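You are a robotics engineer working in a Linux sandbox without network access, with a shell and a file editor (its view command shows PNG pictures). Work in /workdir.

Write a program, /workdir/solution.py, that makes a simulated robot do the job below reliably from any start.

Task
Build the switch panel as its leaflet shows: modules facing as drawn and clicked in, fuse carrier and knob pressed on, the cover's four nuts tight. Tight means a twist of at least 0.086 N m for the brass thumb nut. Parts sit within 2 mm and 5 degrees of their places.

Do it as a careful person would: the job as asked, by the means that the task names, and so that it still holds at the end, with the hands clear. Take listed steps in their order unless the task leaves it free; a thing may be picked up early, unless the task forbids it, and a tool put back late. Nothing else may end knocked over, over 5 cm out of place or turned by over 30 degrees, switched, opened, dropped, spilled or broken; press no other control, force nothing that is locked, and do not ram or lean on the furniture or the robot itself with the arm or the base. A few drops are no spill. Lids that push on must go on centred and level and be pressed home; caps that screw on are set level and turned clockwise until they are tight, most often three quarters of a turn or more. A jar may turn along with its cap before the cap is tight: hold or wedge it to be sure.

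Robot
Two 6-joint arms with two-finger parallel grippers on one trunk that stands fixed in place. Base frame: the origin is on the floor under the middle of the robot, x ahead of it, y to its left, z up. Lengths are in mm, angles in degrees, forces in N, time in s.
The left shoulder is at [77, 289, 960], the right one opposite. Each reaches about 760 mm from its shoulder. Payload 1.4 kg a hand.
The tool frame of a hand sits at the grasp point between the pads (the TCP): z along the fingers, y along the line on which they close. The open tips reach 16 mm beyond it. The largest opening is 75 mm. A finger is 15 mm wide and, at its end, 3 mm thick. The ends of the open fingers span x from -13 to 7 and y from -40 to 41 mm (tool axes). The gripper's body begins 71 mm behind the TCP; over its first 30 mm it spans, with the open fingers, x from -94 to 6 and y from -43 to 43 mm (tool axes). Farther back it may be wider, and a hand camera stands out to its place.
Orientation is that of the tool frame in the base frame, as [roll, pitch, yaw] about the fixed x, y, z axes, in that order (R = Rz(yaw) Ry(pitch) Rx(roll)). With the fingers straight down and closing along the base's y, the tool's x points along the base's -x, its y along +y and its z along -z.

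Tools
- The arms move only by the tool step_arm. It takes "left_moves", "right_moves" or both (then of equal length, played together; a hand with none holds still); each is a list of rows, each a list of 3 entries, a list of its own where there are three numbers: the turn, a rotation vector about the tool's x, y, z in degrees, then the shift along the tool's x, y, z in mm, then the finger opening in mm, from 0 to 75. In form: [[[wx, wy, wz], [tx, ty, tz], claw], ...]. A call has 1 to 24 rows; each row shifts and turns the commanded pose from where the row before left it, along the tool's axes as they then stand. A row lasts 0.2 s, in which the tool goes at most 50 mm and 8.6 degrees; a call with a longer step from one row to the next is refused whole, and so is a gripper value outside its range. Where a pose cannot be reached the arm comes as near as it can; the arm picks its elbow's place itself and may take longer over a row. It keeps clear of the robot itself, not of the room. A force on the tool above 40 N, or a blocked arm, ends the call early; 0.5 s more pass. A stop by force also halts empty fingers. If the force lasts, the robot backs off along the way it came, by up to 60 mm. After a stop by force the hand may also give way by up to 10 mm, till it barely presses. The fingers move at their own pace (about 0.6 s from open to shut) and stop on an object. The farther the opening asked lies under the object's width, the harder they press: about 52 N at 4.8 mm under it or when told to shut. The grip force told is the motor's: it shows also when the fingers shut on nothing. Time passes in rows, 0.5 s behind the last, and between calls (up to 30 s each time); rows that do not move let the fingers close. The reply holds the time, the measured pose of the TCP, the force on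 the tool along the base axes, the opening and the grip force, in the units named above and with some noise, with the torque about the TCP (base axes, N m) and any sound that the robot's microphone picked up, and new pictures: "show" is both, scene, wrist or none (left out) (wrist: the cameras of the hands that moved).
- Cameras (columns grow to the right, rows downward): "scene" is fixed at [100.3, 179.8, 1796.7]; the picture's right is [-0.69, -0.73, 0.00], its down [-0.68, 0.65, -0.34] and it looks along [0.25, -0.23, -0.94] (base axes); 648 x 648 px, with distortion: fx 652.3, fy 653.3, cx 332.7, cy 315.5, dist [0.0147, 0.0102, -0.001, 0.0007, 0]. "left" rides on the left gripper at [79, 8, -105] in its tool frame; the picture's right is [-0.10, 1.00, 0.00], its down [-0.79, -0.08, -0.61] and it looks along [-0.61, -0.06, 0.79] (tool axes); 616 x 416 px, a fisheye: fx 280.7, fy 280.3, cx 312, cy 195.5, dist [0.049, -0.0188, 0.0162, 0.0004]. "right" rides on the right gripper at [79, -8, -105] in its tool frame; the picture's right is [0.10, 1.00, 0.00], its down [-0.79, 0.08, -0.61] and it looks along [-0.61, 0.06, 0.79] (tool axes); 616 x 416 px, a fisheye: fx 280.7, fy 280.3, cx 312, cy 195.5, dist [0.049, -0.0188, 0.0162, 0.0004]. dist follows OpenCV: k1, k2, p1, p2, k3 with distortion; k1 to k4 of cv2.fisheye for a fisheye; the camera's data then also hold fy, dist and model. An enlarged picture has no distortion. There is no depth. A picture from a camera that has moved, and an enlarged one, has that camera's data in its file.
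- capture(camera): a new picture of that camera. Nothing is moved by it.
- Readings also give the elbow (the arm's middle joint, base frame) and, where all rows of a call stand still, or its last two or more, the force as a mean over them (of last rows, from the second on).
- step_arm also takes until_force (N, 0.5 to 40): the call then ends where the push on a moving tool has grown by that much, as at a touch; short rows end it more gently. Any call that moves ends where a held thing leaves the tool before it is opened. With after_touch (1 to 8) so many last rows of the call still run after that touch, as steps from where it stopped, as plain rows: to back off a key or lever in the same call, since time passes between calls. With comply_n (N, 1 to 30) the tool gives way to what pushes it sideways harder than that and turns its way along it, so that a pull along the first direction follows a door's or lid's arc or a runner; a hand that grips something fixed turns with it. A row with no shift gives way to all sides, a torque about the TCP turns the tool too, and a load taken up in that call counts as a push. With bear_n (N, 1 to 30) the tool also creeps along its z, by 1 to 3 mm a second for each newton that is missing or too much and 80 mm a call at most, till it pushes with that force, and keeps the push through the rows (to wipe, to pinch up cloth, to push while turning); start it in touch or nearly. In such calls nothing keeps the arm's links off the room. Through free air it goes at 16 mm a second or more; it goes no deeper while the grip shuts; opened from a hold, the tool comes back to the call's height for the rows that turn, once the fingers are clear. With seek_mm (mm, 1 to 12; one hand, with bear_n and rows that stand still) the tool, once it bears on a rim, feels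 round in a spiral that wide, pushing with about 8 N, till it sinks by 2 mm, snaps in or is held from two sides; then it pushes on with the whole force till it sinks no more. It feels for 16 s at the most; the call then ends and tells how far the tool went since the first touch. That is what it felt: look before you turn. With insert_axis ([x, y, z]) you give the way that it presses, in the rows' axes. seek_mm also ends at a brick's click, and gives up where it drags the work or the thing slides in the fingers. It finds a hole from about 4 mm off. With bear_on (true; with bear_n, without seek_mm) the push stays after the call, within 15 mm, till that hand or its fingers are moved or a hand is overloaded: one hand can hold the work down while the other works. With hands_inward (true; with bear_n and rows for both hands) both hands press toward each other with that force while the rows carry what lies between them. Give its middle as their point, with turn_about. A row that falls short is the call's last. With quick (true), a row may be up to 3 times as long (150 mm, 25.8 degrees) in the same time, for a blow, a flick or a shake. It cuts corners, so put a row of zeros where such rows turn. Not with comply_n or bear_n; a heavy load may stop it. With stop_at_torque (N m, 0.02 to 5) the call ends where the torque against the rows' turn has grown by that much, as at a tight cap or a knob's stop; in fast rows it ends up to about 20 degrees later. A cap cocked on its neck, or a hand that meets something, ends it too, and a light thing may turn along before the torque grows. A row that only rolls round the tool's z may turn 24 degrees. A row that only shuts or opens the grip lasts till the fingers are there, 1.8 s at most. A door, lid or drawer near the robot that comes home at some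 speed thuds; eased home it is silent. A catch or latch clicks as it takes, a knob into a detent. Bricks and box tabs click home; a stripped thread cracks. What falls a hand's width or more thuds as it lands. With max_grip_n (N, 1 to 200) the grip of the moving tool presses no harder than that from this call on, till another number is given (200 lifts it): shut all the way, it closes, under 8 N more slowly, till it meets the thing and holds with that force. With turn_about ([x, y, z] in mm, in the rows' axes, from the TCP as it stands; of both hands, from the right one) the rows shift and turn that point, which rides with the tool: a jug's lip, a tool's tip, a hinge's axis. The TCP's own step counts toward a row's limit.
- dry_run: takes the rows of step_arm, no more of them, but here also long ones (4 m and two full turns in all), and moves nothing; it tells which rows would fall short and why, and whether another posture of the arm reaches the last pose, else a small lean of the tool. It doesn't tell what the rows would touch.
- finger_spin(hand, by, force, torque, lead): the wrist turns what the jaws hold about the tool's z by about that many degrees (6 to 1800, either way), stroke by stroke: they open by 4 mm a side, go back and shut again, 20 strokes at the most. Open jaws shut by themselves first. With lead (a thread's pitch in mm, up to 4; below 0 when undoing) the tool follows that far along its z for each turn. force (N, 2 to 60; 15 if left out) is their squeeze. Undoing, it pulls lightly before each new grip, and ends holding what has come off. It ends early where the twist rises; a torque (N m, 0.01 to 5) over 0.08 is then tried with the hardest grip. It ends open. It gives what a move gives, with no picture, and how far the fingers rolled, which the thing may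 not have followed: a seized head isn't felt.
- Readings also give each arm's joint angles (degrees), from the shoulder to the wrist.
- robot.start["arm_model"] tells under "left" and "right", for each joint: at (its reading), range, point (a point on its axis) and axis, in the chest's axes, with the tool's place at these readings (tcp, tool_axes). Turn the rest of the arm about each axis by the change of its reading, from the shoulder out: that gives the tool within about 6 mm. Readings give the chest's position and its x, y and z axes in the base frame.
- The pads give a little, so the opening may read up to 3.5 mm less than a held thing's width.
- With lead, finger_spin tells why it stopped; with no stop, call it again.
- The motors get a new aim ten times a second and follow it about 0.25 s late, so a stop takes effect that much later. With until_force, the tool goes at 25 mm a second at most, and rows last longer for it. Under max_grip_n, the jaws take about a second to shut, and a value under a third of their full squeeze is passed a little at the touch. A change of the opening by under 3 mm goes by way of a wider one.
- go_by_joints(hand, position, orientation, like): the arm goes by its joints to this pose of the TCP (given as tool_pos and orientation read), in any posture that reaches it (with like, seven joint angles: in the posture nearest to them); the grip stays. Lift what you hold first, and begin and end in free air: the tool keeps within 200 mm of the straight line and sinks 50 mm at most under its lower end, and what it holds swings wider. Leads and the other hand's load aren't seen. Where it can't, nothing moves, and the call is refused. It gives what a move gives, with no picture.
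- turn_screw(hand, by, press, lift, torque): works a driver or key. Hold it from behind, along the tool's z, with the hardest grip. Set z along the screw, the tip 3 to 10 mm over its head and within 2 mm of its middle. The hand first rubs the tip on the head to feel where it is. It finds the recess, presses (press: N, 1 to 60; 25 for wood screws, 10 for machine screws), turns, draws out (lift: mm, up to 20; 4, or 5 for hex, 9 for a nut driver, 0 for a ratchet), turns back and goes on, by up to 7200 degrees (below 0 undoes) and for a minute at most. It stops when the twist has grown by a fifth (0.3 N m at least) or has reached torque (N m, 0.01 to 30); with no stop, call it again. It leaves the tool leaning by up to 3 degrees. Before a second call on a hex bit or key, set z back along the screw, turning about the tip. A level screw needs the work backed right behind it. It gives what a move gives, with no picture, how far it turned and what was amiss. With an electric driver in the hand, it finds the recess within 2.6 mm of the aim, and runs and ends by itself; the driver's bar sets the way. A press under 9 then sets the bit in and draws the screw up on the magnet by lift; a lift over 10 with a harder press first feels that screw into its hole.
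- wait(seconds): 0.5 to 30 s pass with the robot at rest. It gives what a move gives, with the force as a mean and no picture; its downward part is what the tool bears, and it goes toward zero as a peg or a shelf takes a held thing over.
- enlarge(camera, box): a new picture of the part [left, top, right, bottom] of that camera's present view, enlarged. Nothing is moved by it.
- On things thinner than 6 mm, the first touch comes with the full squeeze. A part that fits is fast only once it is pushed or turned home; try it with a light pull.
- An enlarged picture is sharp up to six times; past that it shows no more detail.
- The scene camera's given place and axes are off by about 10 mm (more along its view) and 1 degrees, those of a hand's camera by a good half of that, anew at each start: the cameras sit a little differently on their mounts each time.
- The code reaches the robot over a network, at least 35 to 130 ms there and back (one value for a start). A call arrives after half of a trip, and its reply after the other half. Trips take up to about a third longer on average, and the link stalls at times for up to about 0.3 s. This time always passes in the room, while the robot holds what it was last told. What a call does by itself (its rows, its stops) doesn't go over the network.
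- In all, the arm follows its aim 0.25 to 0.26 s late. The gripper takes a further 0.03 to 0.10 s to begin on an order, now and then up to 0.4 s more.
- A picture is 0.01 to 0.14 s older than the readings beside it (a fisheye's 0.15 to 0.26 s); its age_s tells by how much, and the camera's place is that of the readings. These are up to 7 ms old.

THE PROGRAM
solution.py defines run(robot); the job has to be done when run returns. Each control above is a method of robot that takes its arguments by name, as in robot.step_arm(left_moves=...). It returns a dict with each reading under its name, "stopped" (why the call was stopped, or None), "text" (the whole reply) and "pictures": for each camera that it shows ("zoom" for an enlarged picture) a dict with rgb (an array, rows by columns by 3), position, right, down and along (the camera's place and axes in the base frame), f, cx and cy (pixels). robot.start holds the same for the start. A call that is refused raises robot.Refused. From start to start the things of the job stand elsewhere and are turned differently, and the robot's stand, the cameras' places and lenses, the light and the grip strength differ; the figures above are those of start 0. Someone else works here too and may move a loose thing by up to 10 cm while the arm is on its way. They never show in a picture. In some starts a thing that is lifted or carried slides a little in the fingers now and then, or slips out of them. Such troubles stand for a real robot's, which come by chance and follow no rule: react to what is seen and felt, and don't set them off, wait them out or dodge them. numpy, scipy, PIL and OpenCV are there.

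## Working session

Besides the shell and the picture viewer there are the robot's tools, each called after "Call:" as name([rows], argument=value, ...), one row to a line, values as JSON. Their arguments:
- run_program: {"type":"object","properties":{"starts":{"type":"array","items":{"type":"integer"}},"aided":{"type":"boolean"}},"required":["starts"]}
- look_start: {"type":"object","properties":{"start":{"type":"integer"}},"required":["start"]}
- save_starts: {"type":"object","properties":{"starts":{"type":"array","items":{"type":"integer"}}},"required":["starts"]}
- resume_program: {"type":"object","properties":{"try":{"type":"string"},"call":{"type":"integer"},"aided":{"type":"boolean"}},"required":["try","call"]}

Start 0 reads:
time: 0.0
left_tool_pos: [319.4, 93.7, 971.3]
left_orientation: [180.0, 0.1, 179.3]
left_wrist_force: [0.5, 0.1, -1.3]
left_moment: [-0.02, 0.0, 0.03]
left_grip_width: 75.2
left_grasp_force: 0.2
left_joint angles: [34.3, 21.0, 0.0, 81.6, 77.4, 90.0, 33.6]
left_elbow: [153.0, 234.0, 1204.4]
right_tool_pos: [241.7, -486.0, 969.1]
right_orientation: [179.7, -0.8, 179.5]
right_wrist_force: [0.3, 0.4, 0.6]
right_moment: [-0.01, -0.03, -0.02]
right_grip_width: 74.7
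right_grasp_force: 0.0
right_joint angles: [-39.4, 5.2, 0.0, 101.7, 73.8, 90.3, -38.9]
right_elbow: [95.9, -327.5, 1222.3]
chest position: [0.0, -0.1, 960.0]
chest axes: [[1.0, -0.0002, 0.0], [0.0002, 1.0, 0.0], [0.0, 0.0, 1.0]]
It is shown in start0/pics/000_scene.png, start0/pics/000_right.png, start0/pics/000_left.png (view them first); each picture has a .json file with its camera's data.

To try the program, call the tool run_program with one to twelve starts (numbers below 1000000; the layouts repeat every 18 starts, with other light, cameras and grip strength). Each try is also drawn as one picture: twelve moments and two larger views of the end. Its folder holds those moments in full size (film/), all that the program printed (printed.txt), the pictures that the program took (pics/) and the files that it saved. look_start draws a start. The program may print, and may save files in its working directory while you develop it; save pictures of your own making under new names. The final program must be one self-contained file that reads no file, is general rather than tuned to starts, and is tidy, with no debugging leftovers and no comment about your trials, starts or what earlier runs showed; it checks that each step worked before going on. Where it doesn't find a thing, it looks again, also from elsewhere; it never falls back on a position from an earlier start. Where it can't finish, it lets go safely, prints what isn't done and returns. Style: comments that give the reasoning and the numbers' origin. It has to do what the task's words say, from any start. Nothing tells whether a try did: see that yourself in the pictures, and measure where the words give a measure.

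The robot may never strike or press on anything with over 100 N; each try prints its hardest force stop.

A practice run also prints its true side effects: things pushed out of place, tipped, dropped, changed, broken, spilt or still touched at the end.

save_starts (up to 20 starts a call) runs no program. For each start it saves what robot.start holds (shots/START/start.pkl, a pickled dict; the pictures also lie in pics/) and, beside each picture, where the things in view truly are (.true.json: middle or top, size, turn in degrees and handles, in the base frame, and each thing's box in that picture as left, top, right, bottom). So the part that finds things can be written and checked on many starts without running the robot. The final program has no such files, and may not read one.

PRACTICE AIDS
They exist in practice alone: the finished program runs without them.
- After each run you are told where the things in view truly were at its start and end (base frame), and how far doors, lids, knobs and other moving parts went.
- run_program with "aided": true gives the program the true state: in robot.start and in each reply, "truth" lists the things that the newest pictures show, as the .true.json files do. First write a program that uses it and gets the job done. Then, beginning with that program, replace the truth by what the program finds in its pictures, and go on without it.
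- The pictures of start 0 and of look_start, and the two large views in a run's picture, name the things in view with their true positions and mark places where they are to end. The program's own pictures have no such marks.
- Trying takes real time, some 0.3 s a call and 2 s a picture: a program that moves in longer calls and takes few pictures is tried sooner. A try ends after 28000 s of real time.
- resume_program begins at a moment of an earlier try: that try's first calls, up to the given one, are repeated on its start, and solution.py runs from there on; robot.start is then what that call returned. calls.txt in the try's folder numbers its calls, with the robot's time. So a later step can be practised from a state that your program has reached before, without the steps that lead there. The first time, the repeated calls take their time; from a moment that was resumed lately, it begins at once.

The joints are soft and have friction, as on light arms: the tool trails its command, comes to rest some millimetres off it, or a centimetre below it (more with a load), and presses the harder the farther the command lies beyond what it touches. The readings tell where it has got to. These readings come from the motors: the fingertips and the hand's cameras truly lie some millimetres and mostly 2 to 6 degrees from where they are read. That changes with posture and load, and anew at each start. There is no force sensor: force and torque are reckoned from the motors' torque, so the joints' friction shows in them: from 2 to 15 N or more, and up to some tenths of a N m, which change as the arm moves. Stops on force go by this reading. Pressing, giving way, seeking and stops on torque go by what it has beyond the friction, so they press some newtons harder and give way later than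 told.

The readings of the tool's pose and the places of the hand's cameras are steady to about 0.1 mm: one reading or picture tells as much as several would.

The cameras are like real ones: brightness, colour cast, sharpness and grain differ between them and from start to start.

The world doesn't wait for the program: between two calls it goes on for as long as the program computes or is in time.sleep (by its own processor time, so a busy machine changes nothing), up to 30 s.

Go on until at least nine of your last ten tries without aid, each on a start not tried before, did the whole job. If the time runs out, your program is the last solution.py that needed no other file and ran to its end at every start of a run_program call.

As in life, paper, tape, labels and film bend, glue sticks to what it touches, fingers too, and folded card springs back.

```bash
cd /workdir; ls -laR . | head -50; cat start0/pics/*.json; nproc; free -g; python3 -V
```

```text
.:
total 16
drwxr-xr-x  4 agent agent 4096 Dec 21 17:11 .
drwxr-xr-x 22 root  root  4096 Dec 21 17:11 ..
drwxr-xr-x  2 agent agent 4096 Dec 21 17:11 pics
drwxr-xr-x  3 agent agent 4096 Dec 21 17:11 start0

./pics:
total 8
drwxr-xr-x 2 agent agent 4096 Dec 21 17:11 .
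drwxr-xr-x 4 agent agent 4096 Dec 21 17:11 ..

./start0:
total 12
drwxr-xr-x 3 agent agent 4096 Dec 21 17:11 .
drwxr-xr-x 4 agent agent 4096 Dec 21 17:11 ..
drwxr-xr-x 2 agent agent 4096 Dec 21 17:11 pics

./start0/pics:
total 1224
drwxr-xr-x 2 agent agent   4096 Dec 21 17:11 .
drwxr-xr-x 3 agent agent   4096 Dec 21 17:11 ..
-rw-r--r-- 1 agent agent    271 Jan  1  1970 000_left.json
-rw-r--r-- 1 agent agent 319804 Jan  1  1970 000_left.png
-rw-r--r-- 1 agent agent    271 Jan  1  1970 000_right.json
-rw-r--r-- 1 agent agent 342154 Jan  1  1970 000_right.png
-rw-r--r-- 1 agent agent    273 Jan  1  1970 000_scene.json
-rw-r--r-- 1 agent agent 565085 Jan  1  1970 000_scene.png
{"position": [240.5, 102.4, 1076.1], "right": [0.1104, 0.9939, 0.0008], "down": [0.7855, -0.0877, 0.6126], "along": [0.6089, -0.067, -0.7904], "f": 280.7, "cx": 312.0, "cy": 195.5, "fy": 280.3, "dist": [0.049, -0.0188, 0.0162, 0.0004], "model": "fisheye", "age_s": 0.206}{"position": [163.9, -493.8, 1075.1], "right": [-0.0886, 0.9961, 0.0064], "down": [0.7958, 0.0669, 0.6018], "along": [0.599, 0.0584, -0.7986], "f": 280.7, "cx": 312.0, "cy": 195.5, "fy": 280.3, "dist": [0.049, -0.0188, 0.0162, 0.0004], "model": "fisheye", "age_s": 0.208}{"position": [100.3, 179.8, 1796.7], "right": [-0.6867, -0.7269, 0.0], "down": [-0.6843, 0.6465, -0.3372], "along": [0.2451, -0.2316, -0.9414], "f": 652.3, "cx": 332.7, "cy": 315.5, "fy": 653.3, "dist": [0.0147, 0.0102, -0.001, 0.0007, 0], "model": "radial", "age_s": 0.09}2
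               total        used        free      shared  buff/cache   available
Mem:               3           0           3           0           0           3
Swap:              0           0           0
Python 3.13.15
```

View /workdir/start0/pics/000_scene.png

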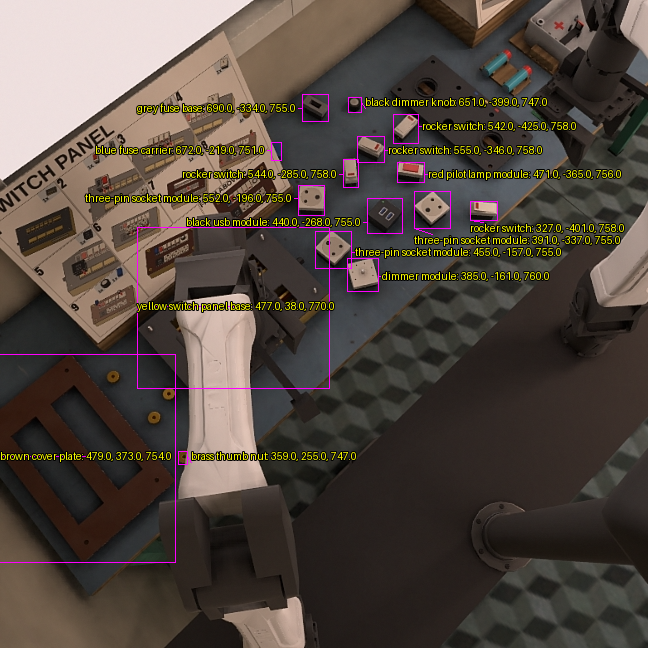

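View /workdir/start0/pics/000_right.png

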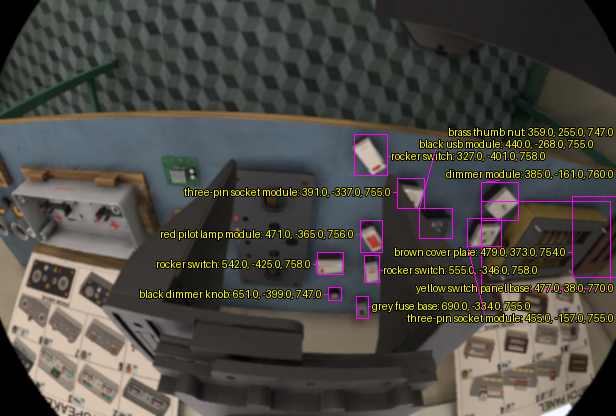

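View /workdir/start0/pics/000_left.png

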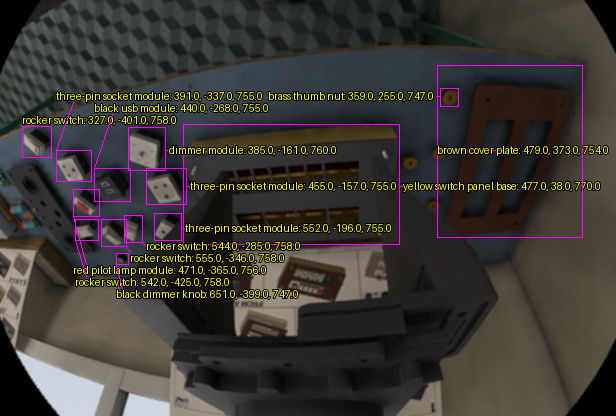

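Call:
save_starts(starts=[0,1,2,3,4,5,6,7,8,9,10,11,12,13,14,15,16,17])

```text
shots/0: start.pkl, pics/000_scene.true.json, pics/000_right.true.json, pics/000_left.true.json
shots/1: start.pkl, pics/000_scene.true.json, pics/000_right.true.json, pics/000_left.true.json
shots/2: start.pkl, pics/000_scene.true.json, pics/000_right.true.json, pics/000_left.true.json
shots/3: start.pkl, pics/000_scene.true.json, pics/000_right.true.json, pics/000_left.true.json
shots/4: start.pkl, pics/000_scene.true.json, pics/000_right.true.json, pics/000_left.true.json
shots/5: start.pkl, pics/000_scene.true.json, pics/000_right.true.json, pics/000_left.true.json
shots/6: start.pkl, pics/000_scene.true.json, pics/000_right.true.json, pics/000_left.true.json
shots/7: start.pkl, pics/000_scene.true.json, pics/000_right.true.json, pics/000_left.true.json
shots/8: start.pkl, pics/000_scene.true.json, pics/000_right.true.json, pics/000_left.true.json
shots/9: start.pkl, pics/000_scene.true.json, pics/000_right.true.json, pics/000_left.true.json
shots/10: start.pkl, pics/000_scene.true.json, pics/000_right.true.json, pics/000_left.true.json
shots/11: start.pkl, pics/000_scene.true.json, pics/000_right.true.json, pics/000_left.true.json
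shots/12: start.pkl, pics/000_scene.true.json, pics/000_right.true.json, pics/000_left.true.json
shots/13: start.pkl, pics/000_scene.true.json, pics/000_right.true.json, pics/000_left.true.json
shots/14: start.pkl, pics/000_scene.true.json, pics/000_right.true.json, pics/000_left.true.json
shots/15: start.pkl, pics/000_scene.true.json, pics/000_right.true.json, pics/000_left.true.json
shots/16: start.pkl, pics/000_scene.true.json, pics/000_right.true.json, pics/000_left.true.json
shots/17: start.pkl, pics/000_scene.true.json, pics/000_right.true.json, pics/000_left.true.json
```

Call:
look_start(start=1)

```text
time: 0.0
left_tool_pos: [310.9, 117.3, 970.4]
left_orientation: [-179.5, -0.1, 179.3]
left_wrist_force: [0.4, -0.5, 0.4]
left_moment: [-0.01, -0.02, -0.03]
left_grip_width: 74.9
left_grasp_force: 0.1
left_joint angles: [31.6, 16.3, 0.0, 88.2, 75.4, 89.5, 31.0]
left_elbow: [139.4, 251.5, 1213.4]
right_tool_pos: [247.7, -479.3, 967.0]
right_orientation: [-180.0, -0.2, 179.4]
right_wrist_force: [0.4, -0.2, -0.3]
right_moment: [0.03, -0.02, -0.03]
right_grip_width: 74.9
right_grasp_force: 0.1
right_joint angles: [-37.7, 4.8, 0.0, 102.6, 72.7, 90.1, -37.1]
right_elbow: [94.4, -328.4, 1223.8]
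chest position: [0.1, -0.0, 960.1]
chest axes: [[1.0, -0.0002, 0.0], [0.0002, 1.0, 0.0], [0.0, 0.0, 1.0]]
pictures: runs/002_start1/pics/000_scene.png, runs/002_start1/pics/000_right.png, runs/002_start1/pics/000_left.png
```

```bash
cd /workdir; ls -R shots/0; python3 -c "
import json,pickle
for c in ['scene','left','right']:
    print(c)
    d=json.load(open(f'shots/0/pics/000_{c}.true.json'))
    if isinstance(d,list):
        for x in d: print(x)
    else: print(d)
s=pickle.load(open('shots/0/start.pkl','rb'))
for k,v in s.items():
    if k=='pictures':
        for c,p in v.items(): print(c,{a:b for a,b in p.items() if a!='rgb'})
    else: print(k,v)
"; pip list 2>/dev/null
```

```text
shots/0:
pics
start.pkl

shots/0/pics:
000_left.json
000_left.png
000_left.true.json
000_right.json
000_right.png
000_right.true.json
000_scene.json
000_scene.png
000_scene.true.json
scene
{'time_s': 0.0, 'things': [{'name': 'yellow switch panel base', 'centre': [477.0, 38.0, 770.0], 'size': [284.0, 165.0, 61.0], 'yaw': 89.0, 'tilt': 0, 'foot_top_z': [740.0, 801.0], 'box': [137, 227, 329, 388]}, {'name': 'brown cover plate', 'centre': [479.0, 373.0, 754.0], 'size': [278.0, 173.0, 4.0], 'yaw': 0.0, 'tilt': 0, 'foot_top_z': [752.0, 756.0], 'box': [-4, 354, 175, 562]}, {'name': 'grey fuse base', 'centre': [690.0, -334.0, 755.0], 'size': [22.0, 45.0, 30.0], 'yaw': 104.0, 'tilt': 0, 'foot_top_z': [740.0, 770.0], 'box': [302, 94, 328, 121]}, {'name': 'red pilot lamp module', 'centre': [471.0, -365.0, 756.0], 'size': [22.0, 45.0, 33.0], 'yaw': 126.0, 'tilt': 0, 'foot_top_z': [740.0, 773.0], 'box': [397, 162, 424, 182]}, {'name': 'rocker switch', 'centre': [544.0, -285.0, 758.0], 'size': [22.0, 45.0, 35.0], 'yaw': -129.0, 'tilt': 0, 'foot_top_z': [740.0, 775.0], 'box': [343, 159, 358, 187]},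 {'name': 'rocker switch', 'centre': [555.0, -346.0, 758.0], 'size': [22.0, 45.0, 35.0], 'yaw': -73.0, 'tilt': 0, 'foot_top_z': [740.0, 775.0], 'box': [357, 136, 384, 162]}, {'name': 'rocker switch', 'centre': [327.0, -401.0, 758.0], 'size': [22.0, 45.0, 35.0], 'yaw': 132.0, 'tilt': 0, 'foot_top_z': [740.0, 775.0], 'box': [470, 201, 497, 220]}, {'name': 'rocker switch', 'centre': [542.0, -425.0, 758.0], 'size': [22.0, 45.0, 35.0], 'yaw': 5.0, 'tilt': 0, 'foot_top_z': [740.0, 775.0], 'box': [393, 114, 418, 143]}, {'name': 'dimmer module', 'centre': [385.0, -161.0, 760.0], 'size': [44.0, 45.0, 40.0], 'yaw': -120.0, 'tilt': 0, 'foot_top_z': [740.0, 780.0], 'box': [347, 258, 378, 291]}, {'name': 'black usb module', 'centre': [440.0, -268.0, 755.0], 'size': [44.0, 45.0, 30.0], 'yaw': -83.0, 'tilt': 0, 'foot_top_z': [740.0, 770.0], 'box': [367, 198, 402, 233]}, {'name': 'three-pin socket module', 'centre': [391.0, -337.0, 755.0], 'size': [44.0, 45.0, 30.0], 'yaw': -3.0, 'tilt': 0, 'foot_top_z': [740.0, 770.0], 'box': [414, 191, 450, 228]}, {'name': 'three-pin socket module', 'centre': [455.0, -157.0, 755.0], 'size': [44.0, 45.0, 30.0], 'yaw': -85.0, 'tilt': 0, 'foot_top_z': [740.0, 770.0], 'box': [315, 231, 351, 268]}, {'name': 'three-pin socket module', 'centre': [552.0, -196.0, 755.0], 'size': [44.0, 45.0, 30.0], 'yaw': 133.0, 'tilt': 0, 'foot_top_z': [740.0, 770.0], 'box': [298, 185, 324, 215]}, {'name': 'blue fuse carrier', 'centre': [672.0, -219.0, 751.0], 'size': [16.0, 32.0, 22.0], 'yaw': -129.0, 'tilt': 0, 'foot_top_z': [740.0, 762.0], 'box': [271, 142, 281, 160]}, {'name': 'black dimmer knob', 'centre': [651.0, -399.0, 747.0], 'size': [24.0, 24.0, 15.0], 'yaw': 45.0, 'tilt': 0, 'foot_top_z': [740.0, 755.0], 'box': [348, 97, 361, 112]}, {'name': 'brass thumb nut', 'centre':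 [359.0, 255.0, 747.0], 'size': [19.0, 19.0, 14.0], 'yaw': -101.0, 'tilt': 0, 'foot_top_z': [740.0, 754.0], 'box': [178, 451, 187, 464]}]}
left
{'time_s': 0.0, 'things': [{'name': 'yellow switch panel base', 'centre': [477.0, 38.0, 770.0], 'size': [284.0, 165.0, 61.0], 'yaw': 89.0, 'tilt': 0, 'foot_top_z': [740.0, 801.0], 'box': [183, 124, 399, 244]}, {'name': 'brown cover plate', 'centre': [479.0, 373.0, 754.0], 'size': [278.0, 173.0, 4.0], 'yaw': 0.0, 'tilt': 0, 'foot_top_z': [752.0, 756.0], 'box': [437, 65, 582, 237]}, {'name': 'grey fuse base', 'centre': [690.0, -334.0, 755.0], 'size': [22.0, 45.0, 30.0], 'yaw': 104.0, 'tilt': 0, 'foot_top_z': [740.0, 770.0]}, {'name': 'red pilot lamp module', 'centre': [471.0, -365.0, 756.0], 'size': [22.0, 45.0, 33.0], 'yaw': 126.0, 'tilt': 0, 'foot_top_z': [740.0, 773.0], 'box': [73, 189, 99, 216]}, {'name': 'rocker switch', 'centre': [544.0, -285.0, 758.0], 'size': [22.0, 45.0, 35.0], 'yaw': -129.0, 'tilt': 0, 'foot_top_z': [740.0, 775.0], 'box': [124, 215, 142, 242]}, {'name': 'rocker switch', 'centre': [555.0, -346.0, 758.0], 'size': [22.0, 45.0, 35.0], 'yaw': -73.0, 'tilt': 0, 'foot_top_z': [740.0, 775.0], 'box': [101, 219, 126, 246]}, {'name': 'rocker switch', 'centre': [327.0, -401.0, 758.0], 'size': [22.0, 45.0, 35.0], 'yaw': 132.0, 'tilt': 0, 'foot_top_z': [740.0, 775.0], 'box': [22, 126, 51, 157]}, {'name': 'rocker switch', 'centre': [542.0, -425.0, 758.0], 'size': [22.0, 45.0, 35.0], 'yaw': 5.0, 'tilt': 0, 'foot_top_z': [740.0, 775.0], 'box': [75, 219, 98, 240]}, {'name': 'dimmer module', 'centre': [385.0, -161.0, 760.0], 'size': [44.0, 45.0, 40.0], 'yaw': -120.0, 'tilt': 0, 'foot_top_z': [740.0, 780.0], 'box': [128, 127, 165, 170]}, {'name': 'black usb module', 'centre': [440.0, -268.0, 755.0], 'size': [44.0, 45.0, 30.0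], 'yaw': -83.0, 'tilt': 0, 'foot_top_z': [740.0, 770.0], 'box': [94, 168, 130, 201]}, {'name': 'three-pin socket module', 'centre': [391.0, -337.0, 755.0], 'size': [44.0, 45.0, 30.0], 'yaw': -3.0, 'tilt': 0, 'foot_top_z': [740.0, 770.0], 'box': [56, 150, 91, 181]}, {'name': 'three-pin socket module', 'centre': [455.0, -157.0, 755.0], 'size': [44.0, 45.0, 30.0], 'yaw': -85.0, 'tilt': 0, 'foot_top_z': [740.0, 770.0], 'box': [146, 168, 186, 204]}, {'name': 'three-pin socket module', 'centre': [552.0, -196.0, 755.0], 'size': [44.0, 45.0, 30.0], 'yaw': 133.0, 'tilt': 0, 'foot_top_z': [740.0, 770.0], 'box': [154, 213, 181, 240]}, {'name': 'blue fuse carrier', 'centre': [672.0, -219.0, 751.0], 'size': [16.0, 32.0, 22.0], 'yaw': -129.0, 'tilt': 0, 'foot_top_z': [740.0, 762.0]}, {'name': 'black dimmer knob', 'centre': [651.0, -399.0, 747.0], 'size': [24.0, 24.0, 15.0], 'yaw': 45.0, 'tilt': 0, 'foot_top_z': [740.0, 755.0], 'box': [116, 253, 128, 264]}, {'name': 'brass thumb nut', 'centre': [359.0, 255.0, 747.0], 'size': [19.0, 19.0, 14.0], 'yaw': -101.0, 'tilt': 0, 'foot_top_z': [740.0, 754.0], 'box': [440, 88, 458, 106]}]}
right
{'time_s': 0.0, 'things': [{'name': 'yellow switch panel base', 'centre': [477.0, 38.0, 770.0], 'size': [284.0, 165.0, 61.0], 'yaw': 89.0, 'tilt': 0, 'foot_top_z': [740.0, 801.0], 'box': [481, 201, 610, 288]}, {'name': 'brown cover plate', 'centre': [479.0, 373.0, 754.0], 'size': [278.0, 173.0, 4.0], 'yaw': 0.0, 'tilt': 0, 'foot_top_z': [752.0, 756.0], 'box': [572, 196, 652, 277]}, {'name': 'grey fuse base', 'centre': [690.0, -334.0, 755.0], 'size': [22.0, 45.0, 30.0], 'yaw': 104.0, 'tilt': 0, 'foot_top_z': [740.0, 770.0], 'box': [356, 296, 368, 318]}, {'name': 'red pilot lamp module', 'centre': [471.0, -365.0, 756.0], 'size': [22.0, 45.0, 33.0], 'yaw':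 126.0, 'tilt': 0, 'foot_top_z': [740.0, 773.0], 'box': [360, 220, 382, 252]}, {'name': 'rocker switch', 'centre': [544.0, -285.0, 758.0], 'size': [22.0, 45.0, 35.0], 'yaw': -129.0, 'tilt': 0, 'foot_top_z': [740.0, 775.0]}, {'name': 'rocker switch', 'centre': [555.0, -346.0, 758.0], 'size': [22.0, 45.0, 35.0], 'yaw': -73.0, 'tilt': 0, 'foot_top_z': [740.0, 775.0], 'box': [364, 255, 379, 282]}, {'name': 'rocker switch', 'centre': [327.0, -401.0, 758.0], 'size': [22.0, 45.0, 35.0], 'yaw': 132.0, 'tilt': 0, 'foot_top_z': [740.0, 775.0], 'box': [354, 134, 387, 175]}, {'name': 'rocker switch', 'centre': [542.0, -425.0, 758.0], 'size': [22.0, 45.0, 35.0], 'yaw': 5.0, 'tilt': 0, 'foot_top_z': [740.0, 775.0], 'box': [317, 252, 343, 274]}, {'name': 'dimmer module', 'centre': [385.0, -161.0, 760.0], 'size': [44.0, 45.0, 40.0], 'yaw': -120.0, 'tilt': 0, 'foot_top_z': [740.0, 780.0], 'box': [481, 182, 518, 220]}, {'name': 'black usb module', 'centre': [440.0, -268.0, 755.0], 'size': [44.0, 45.0, 30.0], 'yaw': -83.0, 'tilt': 0, 'foot_top_z': [740.0, 770.0], 'box': [419, 208, 452, 238]}, {'name': 'three-pin socket module', 'centre': [391.0, -337.0, 755.0], 'size': [44.0, 45.0, 30.0], 'yaw': -3.0, 'tilt': 0, 'foot_top_z': [740.0, 770.0], 'box': [397, 178, 424, 208]}, {'name': 'three-pin socket module', 'centre': [455.0, -157.0, 755.0], 'size': [44.0, 45.0, 30.0], 'yaw': -85.0, 'tilt': 0, 'foot_top_z': [740.0, 770.0], 'box': [467, 218, 501, 246]}, {'name': 'three-pin socket module', 'centre': [552.0, -196.0, 755.0], 'size': [44.0, 45.0, 30.0], 'yaw': 133.0, 'tilt': 0, 'foot_top_z': [740.0, 770.0]}, {'name': 'blue fuse carrier', 'centre': [672.0, -219.0, 751.0], 'size': [16.0, 32.0, 22.0], 'yaw': -129.0, 'tilt': 0, 'foot_top_z': [740.0, 762.0]}, {'name': 'black dimmer knob', 'centre': [651.0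, -399.0, 747.0], 'size': [24.0, 24.0, 15.0], 'yaw': 45.0, 'tilt': 0, 'foot_top_z': [740.0, 755.0], 'box': [328, 287, 341, 300]}, {'name': 'brass thumb nut', 'centre': [359.0, 255.0, 747.0], 'size': [19.0, 19.0, 14.0], 'yaw': -101.0, 'tilt': 0, 'foot_top_z': [740.0, 754.0], 'box': [617, 196, 626, 205]}]}
stopped None
text time: 0.0
left_tool_pos: [319.4, 93.7, 971.3]
left_orientation: [180.0, 0.1, 179.3]
left_wrist_force: [0.5, 0.1, -1.3]
left_moment: [-0.02, 0.0, 0.03]
left_grip_width: 75.2
left_grasp_force: 0.2
left_joint angles: [34.3, 21.0, 0.0, 81.6, 77.4, 90.0, 33.6]
left_elbow: [153.0, 234.0, 1204.4]
right_tool_pos: [241.7, -486.0, 969.1]
right_orientation: [179.7, -0.8, 179.5]
right_wrist_force: [0.3, 0.4, 0.6]
right_moment: [-0.01, -0.03, -0.02]
right_grip_width: 74.7
right_grasp_force: 0.0
right_joint angles: [-39.4, 5.2, 0.0, 101.7, 73.8, 90.3, -38.9]
right_elbow: [95.9, -327.5, 1222.3]
chest position: [0.0, -0.1, 960.0]
chest axes: [[1.0, -0.0002, 0.0], [0.0002, 1.0, 0.0], [0.0, 0.0, 1.0]]
time 0.0
left_tool_pos [319.4, 93.7, 971.3]
left_orientation [180.0, 0.1, 179.3]
left_wrist_force [0.5, 0.1, -1.3]
left_moment [-0.02, 0.0, 0.03]
left_grip_width 75.2
left_grasp_force 0.2
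left_joint angles [34.3, 21.0, 0.0, 81.6, 77.4, 90.0, 33.6]
left_elbow [153.0, 234.0, 1204.4]
right_tool_pos [241.7, -486.0, 969.1]
right_orientation [179.7, -0.8, 179.5]
right_wrist_force [0.3, 0.4, 0.6]
right_moment [-0.01, -0.03, -0.02]
right_grip_width 74.7
right_grasp_force 0.0
right_joint angles [-39.4, 5.2, 0.0, 101.7, 73.8, 90.3, -38.9]
right_elbow [95.9, -327.5, 1222.3]
chest position [0.0, -0.1, 960.0]
chest axes [[1.0, -0.0002, 0.0], [0.0002, 1.0, 0.0], [0.0, 0.0, 1.0]]
scene {'position': array([ 100.3,  179.8, 1796.7]), 'right': array([-0.6867, -0.7269,  0.    ]), 'down': array([-0.6843,  0.6465, -0.3372]), 'along': array([ 0.2451, -0.2316, -0.9414]), 'f': 652.3, 'cx': 332.7, 'cy': 315.5, 'fy': 653.3, 'dist': array([ 0.0147,  0.0102, -0.001 ,  0.0007,  0.    ]), 'model': 'radial', 'age_s': 0.09}
right {'position': array([ 163.9, -493.8, 1075.1]), 'right': array([-0.0886,  0.9961,  0.0064]), 'down': array([0.7958, 0.0669, 0.6018]), 'along': array([ 0.599 ,  0.0584, -0.7986]), 'f': 280.7, 'cx': 312.0, 'cy': 195.5, 'fy': 280.3, 'dist': array([ 0.049 , -0.0188,  0.0162,  0.0004]), 'model': 'fisheye', 'age_s': 0.208}
left {'position': array([ 240.5,  102.4, 1076.1]), 'right': array([1.104e-01, 9.939e-01, 8.000e-04]), 'down': array([ 0.7855, -0.0877,  0.6126]), 'along': array([ 0.6089, -0.067 , -0.7904]), 'f': 280.7, 'cx': 312.0, 'cy': 195.5, 'fy': 280.3, 'dist': array([ 0.049 , -0.0188,  0.0162,  0.0004]), 'model': 'fisheye', 'age_s': 0.206}
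arm_model {'left': {'at': [34.29, 21.01, 0.0, 81.57, 77.36, 90.02, 33.61], 'range': [[-148.0, 173.0], [-88.0, 118.0], [0.0, 0.0], [2.0, 175.0], [-88.0, 88.0], [2.0, 178.0], [-118.0, 118.0]], 'point': [[60.0, 300.0, -40.9], [76.5, 288.7, 0.0], [76.5, 288.7, 0.0], [154.7, 235.4, 246.4], [363.1, 93.3, 251.6], [395.8, 71.0, 177.7], [363.2, 93.3, 142.3]], 'axis': [[0.0, 0.0, -1.0], [0.5634, 0.8262, 0.0], [0.0, 0.0, 0.0], [0.5634, 0.8262, 0.0], [0.5634, 0.8262, 0.0], [0.8262, -0.5634, 0.0011], [-0.0011, 0.0003, 1.0]], 'slides': [False, False, False, False, False, False, False], 'tcp': [319.3, 93.8, 11.3], 'tool_axes': [[-0.9999, 0.0119, -0.0011], [0.0119, 0.9999, -0.0003], [0.0011, -0.0003, -1.0]]}, 'right': {'at': [-39.37, 5.24, 0.0, 101.73, 73.78, 90.28, -38.92], 'range': [[-148.0, 173.0], [-88.0, 118.0], [0.0, 0.0], [2.0, 175.0], [-88.0, 88.0], [2.0, 178.0], [-118.0, 118.0]], 'point': [[60.0, -300.0, -40.9], [75.5, -312.7, 0.0], [75.5, -312.7, 0.0], [94.1, -328.0, 262.9], [288.8, -487.7, 248.8], [318.6, -512.2, 174.3], [287.6, -487.0, 139.5]], 'axis': [[0.0, 0.0, 1.0], [0.6343, 0.7731, 0.0], [0.0, 0.0, 0.0], [0.6343, 0.7731, 0.0], [0.6343, 0.7731, 0.0], [-0.773, 0.6343, 0.0131], [-0.0132, 0.0046, -0.9999]], 'slides': [False, False, False, False, False, False, False], 'tcp': [241.9, -486.0, 9.1], 'tool_axes': [[-0.9999, 0.0078, 0.0133], [0.0079, 1.0, 0.0045], [-0.0132, 0.0046, -0.9999]]}}
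```

View /workdir/runs/002_start1/pics/000_scene.png

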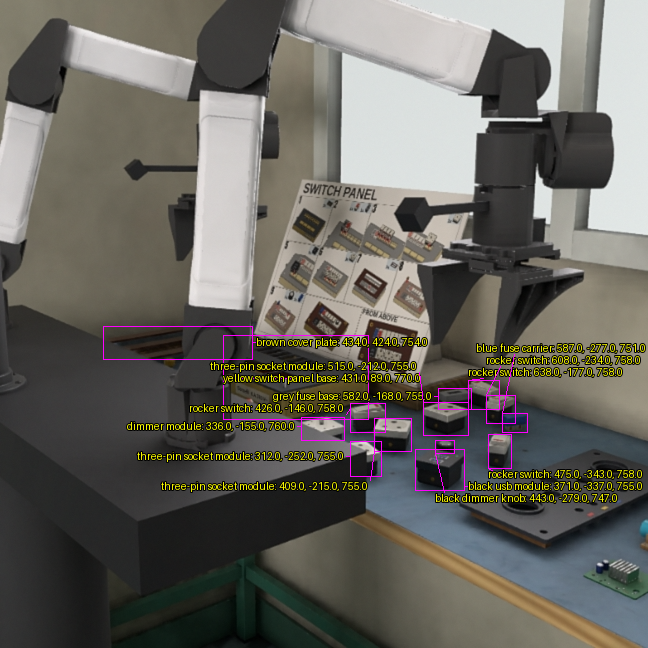

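```bash
cd /workdir; mkdir -p dev/v; cat > dev/sheet.py <<'E'
import pickle, numpy as np, cv2
from PIL import Image
for part in range(2):
    ims=[]
    for s in range(part*9,part*9+9):
        d=pickle.load(open(f'shots/{s}/start.pkl','rb'))
        p=d['pictures']['scene']
        print(s,p['rgb'].shape,p['position'],p['along'],p['f'],p['dist'],p['model'],d['left_tool_pos'],d['right_tool_pos'],d['chest position'])
        im=cv2.resize(p['rgb'],(648,648)).copy()
        cv2.putText(im,str(s),(10,30),0,1,(255,255,0),2)
        ims.append(im)
    Image.fromarray(np.vstack([np.hstack(ims[i*3:i*3+3]) for i in range(3)])).save(f'dev/v/sheet{part}.png')
for s in range(18):
    d=pickle.load(open(f'shots/{s}/start.pkl','rb'))
    for c in ['left','right']:
        p=d['pictures'][c]; print(s,c,p['rgb'].shape,p['f'],p['fy'],p['cx'],p['cy'],p['dist'],p['model'],np.round(p['position']-np.array(d[c+'_tool_pos']),1),p['along'])
E
python3 dev/sheet.py
```

```text
0 (648, 648, 3) [ 100.3  179.8 1796.7] [ 0.2451 -0.2316 -0.9414] 652.3 [ 0.0147  0.0102 -0.001   0.0007  0.    ] radial [319.4, 93.7, 971.3] [241.7, -486.0, 969.1] [0.0, -0.1, 960.0]
1 (648, 648, 3) [ -391.8 -1028.7  1172.9] [ 0.6277  0.7472 -0.2183] 883.2 [ 0.0147  0.0102 -0.001   0.0007  0.    ] radial [310.9, 117.3, 970.4] [247.7, -479.3, 967.0] [0.1, -0.0, 960.1]
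2 (648, 648, 3) [  84.8 -144.7 1805.1] [ 0.2448  0.0747 -0.9667] 728.7 [ 0.0147  0.0102 -0.001   0.0007  0.    ] radial [262.4, 80.4, 1000.3] [233.4, -494.8, 1009.4] [0.1, -0.1, 960.0]
3 (648, 648, 3) [ 216.8  142.4 1841.3] [ 0.2019 -0.2466 -0.9479] 614.1 [ 0.0147  0.0102 -0.001   0.0007  0.    ] radial [270.8, 30.9, 971.7] [210.6, -513.6, 968.1] [0.0, 0.1, 960.3]
4 (648, 648, 3) [  93.1 -920.7 1092.7] [ 0.514   0.8117 -0.2774] 651.6 [ 0.0147  0.0102 -0.001   0.0007  0.    ] radial [271.5, 25.2, 972.4] [224.1, -505.8, 998.2] [0.0, 0.1, 959.8]
5 (648, 648, 3) [-213.3 -755.  1090.1] [ 0.7     0.6691 -0.2496] 694.0 [ 0.0147  0.0102 -0.001   0.0007  0.    ] radial [272.0, 7.6, 973.3] [208.0, -517.7, 968.2] [0.1, -0.0, 959.9]
6 (648, 648, 3) [  29.9   -5.9 1478.4] [ 0.52   -0.0405 -0.8532] 255.7 [ 0.0147  0.0102 -0.001   0.0007  0.    ] radial [268.0, 58.7, 971.7] [242.0, -487.9, 996.5] [0.2, -0.1, 960.0]
7 (648, 648, 3) [ 215.1  185.1 1809.8] [ 0.2822 -0.1735 -0.9435] 597.8 [ 0.0147  0.0102 -0.001   0.0007  0.    ] radial [288.9, 422.9, 1003.0] [308.2, -246.1, 1004.1] [-0.1, 0.1, 960.2]
8 (648, 648, 3) [-132.4 -740.3 1060.5] [ 0.7452  0.6335 -0.2081] 807.2 [ 0.0147  0.0102 -0.001   0.0007  0.    ] radial [307.8, 124.2, 970.6] [249.8, -475.8, 1002.8] [-0.0, -0.1, 959.9]
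9 (648, 648, 3) [  23.    -2.2 1472. ] [ 0.4438 -0.0137 -0.896 ] 339.2 [ 0.0147  0.0102 -0.001   0.0007  0.    ] radial [272.3, 11.8, 993.0] [310.0, -304.2, 968.7] [0.0, 0.1, 959.9]
10 (648, 648, 3) [ 177.2   73.1 1834.6] [ 0.1968 -0.1629 -0.9668] 631.3 [ 0.0147  0.0102 -0.001   0.0007  0.    ] radial [314.4, 105.5, 970.2] [246.5, -482.9, 967.1] [-0.1, 0.0, 960.1]
11 (648, 648, 3) [  79.1  -83.9 1839.7] [ 0.2369 -0.0174 -0.9714] 774.9 [ 0.0147  0.0102 -0.001   0.0007  0.    ] radial [261.3, 76.6, 992.6] [226.7, -499.1, 967.1] [-0.1, -0.1, 960.1]
12 (648, 648, 3) [ 112.7 -797.  1303.9] [ 0.3893  0.7277 -0.5647] 692.5 [ 0.0147  0.0102 -0.001   0.0007  0.    ] radial [269.7, 41.1, 971.4] [320.9, -228.0, 969.7] [0.0, -0.0, 959.9]
13 (648, 648, 3) [2.4100e+01 1.0000e+00 1.4728e+03] [ 0.4553  0.0065 -0.8903] 303.5 [ 0.0147  0.0102 -0.001   0.0007  0.    ] radial [271.8, 19.4, 971.7] [328.4, -217.4, 1001.1] [-0.0, -0.1, 960.0]
14 (648, 648, 3) [ -43.6  313.9 2142.7] [ 0.3232 -0.2316 -0.9176] 766.9 [ 0.0147  0.0102 -0.001   0.0007  0.    ] radial [301.6, 139.1, 970.4] [255.9, -471.4, 968.1] [0.1, -0.2, 960.0]
15 (648, 648, 3) [ 190.8  118.8 1832.3] [ 0.313  -0.085  -0.9459] 696.4 [ 0.0147  0.0102 -0.001   0.0007  0.    ] radial [262.0, 67.8, 1014.4] [338.9, -200.1, 969.6] [-0.0, 0.2, 960.1]
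16 (648, 648, 3) [  -2.7 -836.2 1079.1] [ 0.5434  0.7967 -0.2645] 760.0 [ 0.0147  0.0102 -0.001   0.0007  0.    ] radial [271.9, 20.9, 972.1] [317.9, -286.8, 1007.9] [0.1, -0.2, 960.0]
17 (648, 648, 3) [ -122.4 -1028.9  1449.8] [ 0.4298  0.7659 -0.4782] 883.2 [ 0.0147  0.0102 -0.001   0.0007  0.    ] radial [264.8, 58.1, 971.4] [338.8, -240.2, 969.5] [0.1, 0.0, 960.0]
0 left (416, 616, 3) 280.7 280.3 312.0 195.5 [ 0.049  -0.0188  0.0162  0.0004] fisheye [-78.9   8.7 104.8] [ 0.6089 -0.067  -0.7904]
0 right (416, 616, 3) 280.7 280.3 312.0 195.5 [ 0.049  -0.0188  0.0162  0.0004] fisheye [-77.8  -7.8 106. ] [ 0.599   0.0584 -0.7986]
1 left (416, 616, 3) 280.7 280.3 312.0 195.5 [ 0.049  -0.0188  0.0162  0.0004] fisheye [-78.6   9.5 105.1] [ 0.6074 -0.0739 -0.791 ]
1 right (416, 616, 3) 280.7 280.3 312.0 195.5 [ 0.049  -0.0188  0.0162  0.0004] fisheye [-79.   -7.  105.4] [ 0.6072  0.0528 -0.7928]
2 left (416, 616, 3) 280.7 280.3 312.0 195.5 [ 0.049  -0.0188  0.0162  0.0004] fisheye [-80.    8.4 104.5] [ 0.6135 -0.0634 -0.7871]
2 right (416, 616, 3) 280.7 280.3 312.0 195.5 [ 0.049  -0.0188  0.0162  0.0004] fisheye [-78.7  -5.7 105.5] [ 0.6044  0.045  -0.7954]
3 left (416, 616, 3) 280.7 280.3 312.0 195.5 [ 0.049  -0.0188  0.0162  0.0004] fisheye [-79.8   8.5 104.5] [ 0.6155 -0.0688 -0.7852]
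3 right (416, 616, 3) 280.7 280.3 312.0 195.5 [ 0.049  -0.0188  0.0162  0.0004] fisheye [-78.5  -7.7 105.7] [ 0.603   0.0571 -0.7957]
4 left (416, 616, 3) 280.7 280.3 312.0 195.5 [ 0.049  -0.0188  0.0162  0.0004] fisheye [-80.3   8.9 104. ] [ 0.6175 -0.0706 -0.7834]
4 right (416, 616, 3) 280.7 280.3 312.0 195.5 [ 0.049  -0.0188  0.0162  0.0004] fisheye [-78.6  -6.6 105.6] [ 0.6039  0.0512 -0.7954]
5 left (416, 616, 3) 280.7 280.3 312.0 195.5 [ 0.049  -0.0188  0.0162  0.0004] fisheye [-79.4   9.9 104.3] [ 0.6138 -0.0739 -0.786 ]
5 right (416, 616, 3) 280.7 280.3 312.0 195.5 [ 0.049  -0.0188  0.0162  0.0004] fisheye [-78.7  -5.7 105.8] [ 0.6059  0.0443 -0.7943]
6 left (416, 616, 3) 280.7 280.3 312.0 195.5 [ 0.049  -0.0188  0.0162  0.0004] fisheye [-80.7   8.3 104. ] [ 0.6203 -0.0636 -0.7817]
6 right (416, 616, 3) 280.7 280.3 312.0 195.5 [ 0.049  -0.0188  0.0162  0.0004] fisheye [-79.8  -6.6 104.7] [ 0.6105  0.0516 -0.7904]
7 left (416, 616, 3) 280.7 280.3 312.0 195.5 [ 0.049  -0.0188  0.0162  0.0004] fisheye [-78.1   6.2 105.8] [ 0.6041 -0.0499 -0.7953]
7 right (416, 616, 3) 280.7 280.3 312.0 195.5 [ 0.049  -0.0188  0.0162  0.0004] fisheye [-78.9  -9.  105.1] [ 0.6068  0.0667 -0.792 ]
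8 left (416, 616, 3) 280.7 280.3 312.0 195.5 [ 0.049  -0.0188  0.0162  0.0004] fisheye [-78.5   9.8 105.2] [ 0.609  -0.0731 -0.7898]
8 right (416, 616, 3) 280.7 280.3 312.0 195.5 [ 0.049  -0.0188  0.0162  0.0004] fisheye [-78.5  -6.9 105.6] [ 0.605   0.0554 -0.7943]
9 left (416, 616, 3) 280.7 280.3 312.0 195.5 [ 0.049  -0.0188  0.0162  0.0004] fisheye [-79.7   8.9 104.6] [ 0.6141 -0.0648 -0.7865]
9 right (416, 616, 3) 280.7 280.3 312.0 195.5 [ 0.049  -0.0188  0.0162  0.0004] fisheye [-78.8 -10.  105.3] [ 0.6064  0.0773 -0.7914]
10 left (416, 616, 3) 280.7 280.3 312.0 195.5 [ 0.049  -0.0188  0.0162  0.0004] fisheye [-78.9   9.6 105.4] [ 0.6057 -0.077  -0.792 ]
10 right (416, 616, 3) 280.7 280.3 312.0 195.5 [ 0.049  -0.0188  0.0162  0.0004] fisheye [-78.6  -5.9 105.7] [ 0.6045  0.0454 -0.7953]
11 left (416, 616, 3) 280.7 280.3 312.0 195.5 [ 0.049  -0.0188  0.0162  0.0004] fisheye [-79.4   8.8 104.8] [ 0.6105 -0.0708 -0.7888]
11 right (416, 616, 3) 280.7 280.3 312.0 195.5 [ 0.049  -0.0188  0.0162  0.0004] fisheye [-78.1  -7.1 106.4] [ 0.6005  0.0564 -0.7976]
12 left (416, 616, 3) 280.7 280.3 312.0 195.5 [ 0.049  -0.0188  0.0162  0.0004] fisheye [-80.4   9.4 104.4] [ 0.6164 -0.0715 -0.7842]
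12 right (416, 616, 3) 280.7 280.3 312.0 195.5 [ 0.049  -0.0188  0.0162  0.0004] fisheye [-79.   -9.2 105.1] [ 0.6068  0.0699 -0.7918]
13 left (416, 616, 3) 280.7 280.3 312.0 195.5 [ 0.049  -0.0188  0.0162  0.0004] fisheye [-80.4   8.9 104.4] [ 0.6146 -0.069  -0.7858]
13 right (416, 616, 3) 280.7 280.3 312.0 195.5 [ 0.049  -0.0188  0.0162  0.0004] fisheye [-78.8  -9.6 105. ] [ 0.6075  0.0713 -0.7911]
14 left (416, 616, 3) 280.7 280.3 312.0 195.5 [ 0.049  -0.0188  0.0162  0.0004] fisheye [-78.4   9.9 105.3] [ 0.604  -0.0742 -0.7936]
14 right (416, 616, 3) 280.7 280.3 312.0 195.5 [ 0.049  -0.0188  0.0162  0.0004] fisheye [-78.7  -6.8 105.7] [ 0.606   0.0498 -0.794 ]
15 left (416, 616, 3) 280.7 280.3 312.0 195.5 [ 0.049  -0.0188  0.0162  0.0004] fisheye [-79.1   9.8 105.5] [ 0.608  -0.0761 -0.7903]
15 right (416, 616, 3) 280.7 280.3 312.0 195.5 [ 0.049  -0.0188  0.0162  0.0004] fisheye [-79.5  -9.2 105. ] [ 0.6063  0.073  -0.7919]
16 left (416, 616, 3) 280.7 280.3 312.0 195.5 [ 0.049  -0.0188  0.0162  0.0004] fisheye [-80.5   9.7 104.3] [ 0.6154 -0.0721 -0.7849]
16 right (416, 616, 3) 280.7 280.3 312.0 195.5 [ 0.049  -0.0188  0.0162  0.0004] fisheye [-79.   -8.8 105.2] [ 0.6067  0.0697 -0.7919]
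17 left (416, 616, 3) 280.7 280.3 312.0 195.5 [ 0.049  -0.0188  0.0162  0.0004] fisheye [-79.1   9.9 105.2] [ 0.608  -0.0757 -0.7903]
17 right (416, 616, 3) 280.7 280.3 312.0 195.5 [ 0.049  -0.0188  0.0162  0.0004] fisheye [-77.7  -9.3 106.3] [ 0.5997  0.0696 -0.7972]
```

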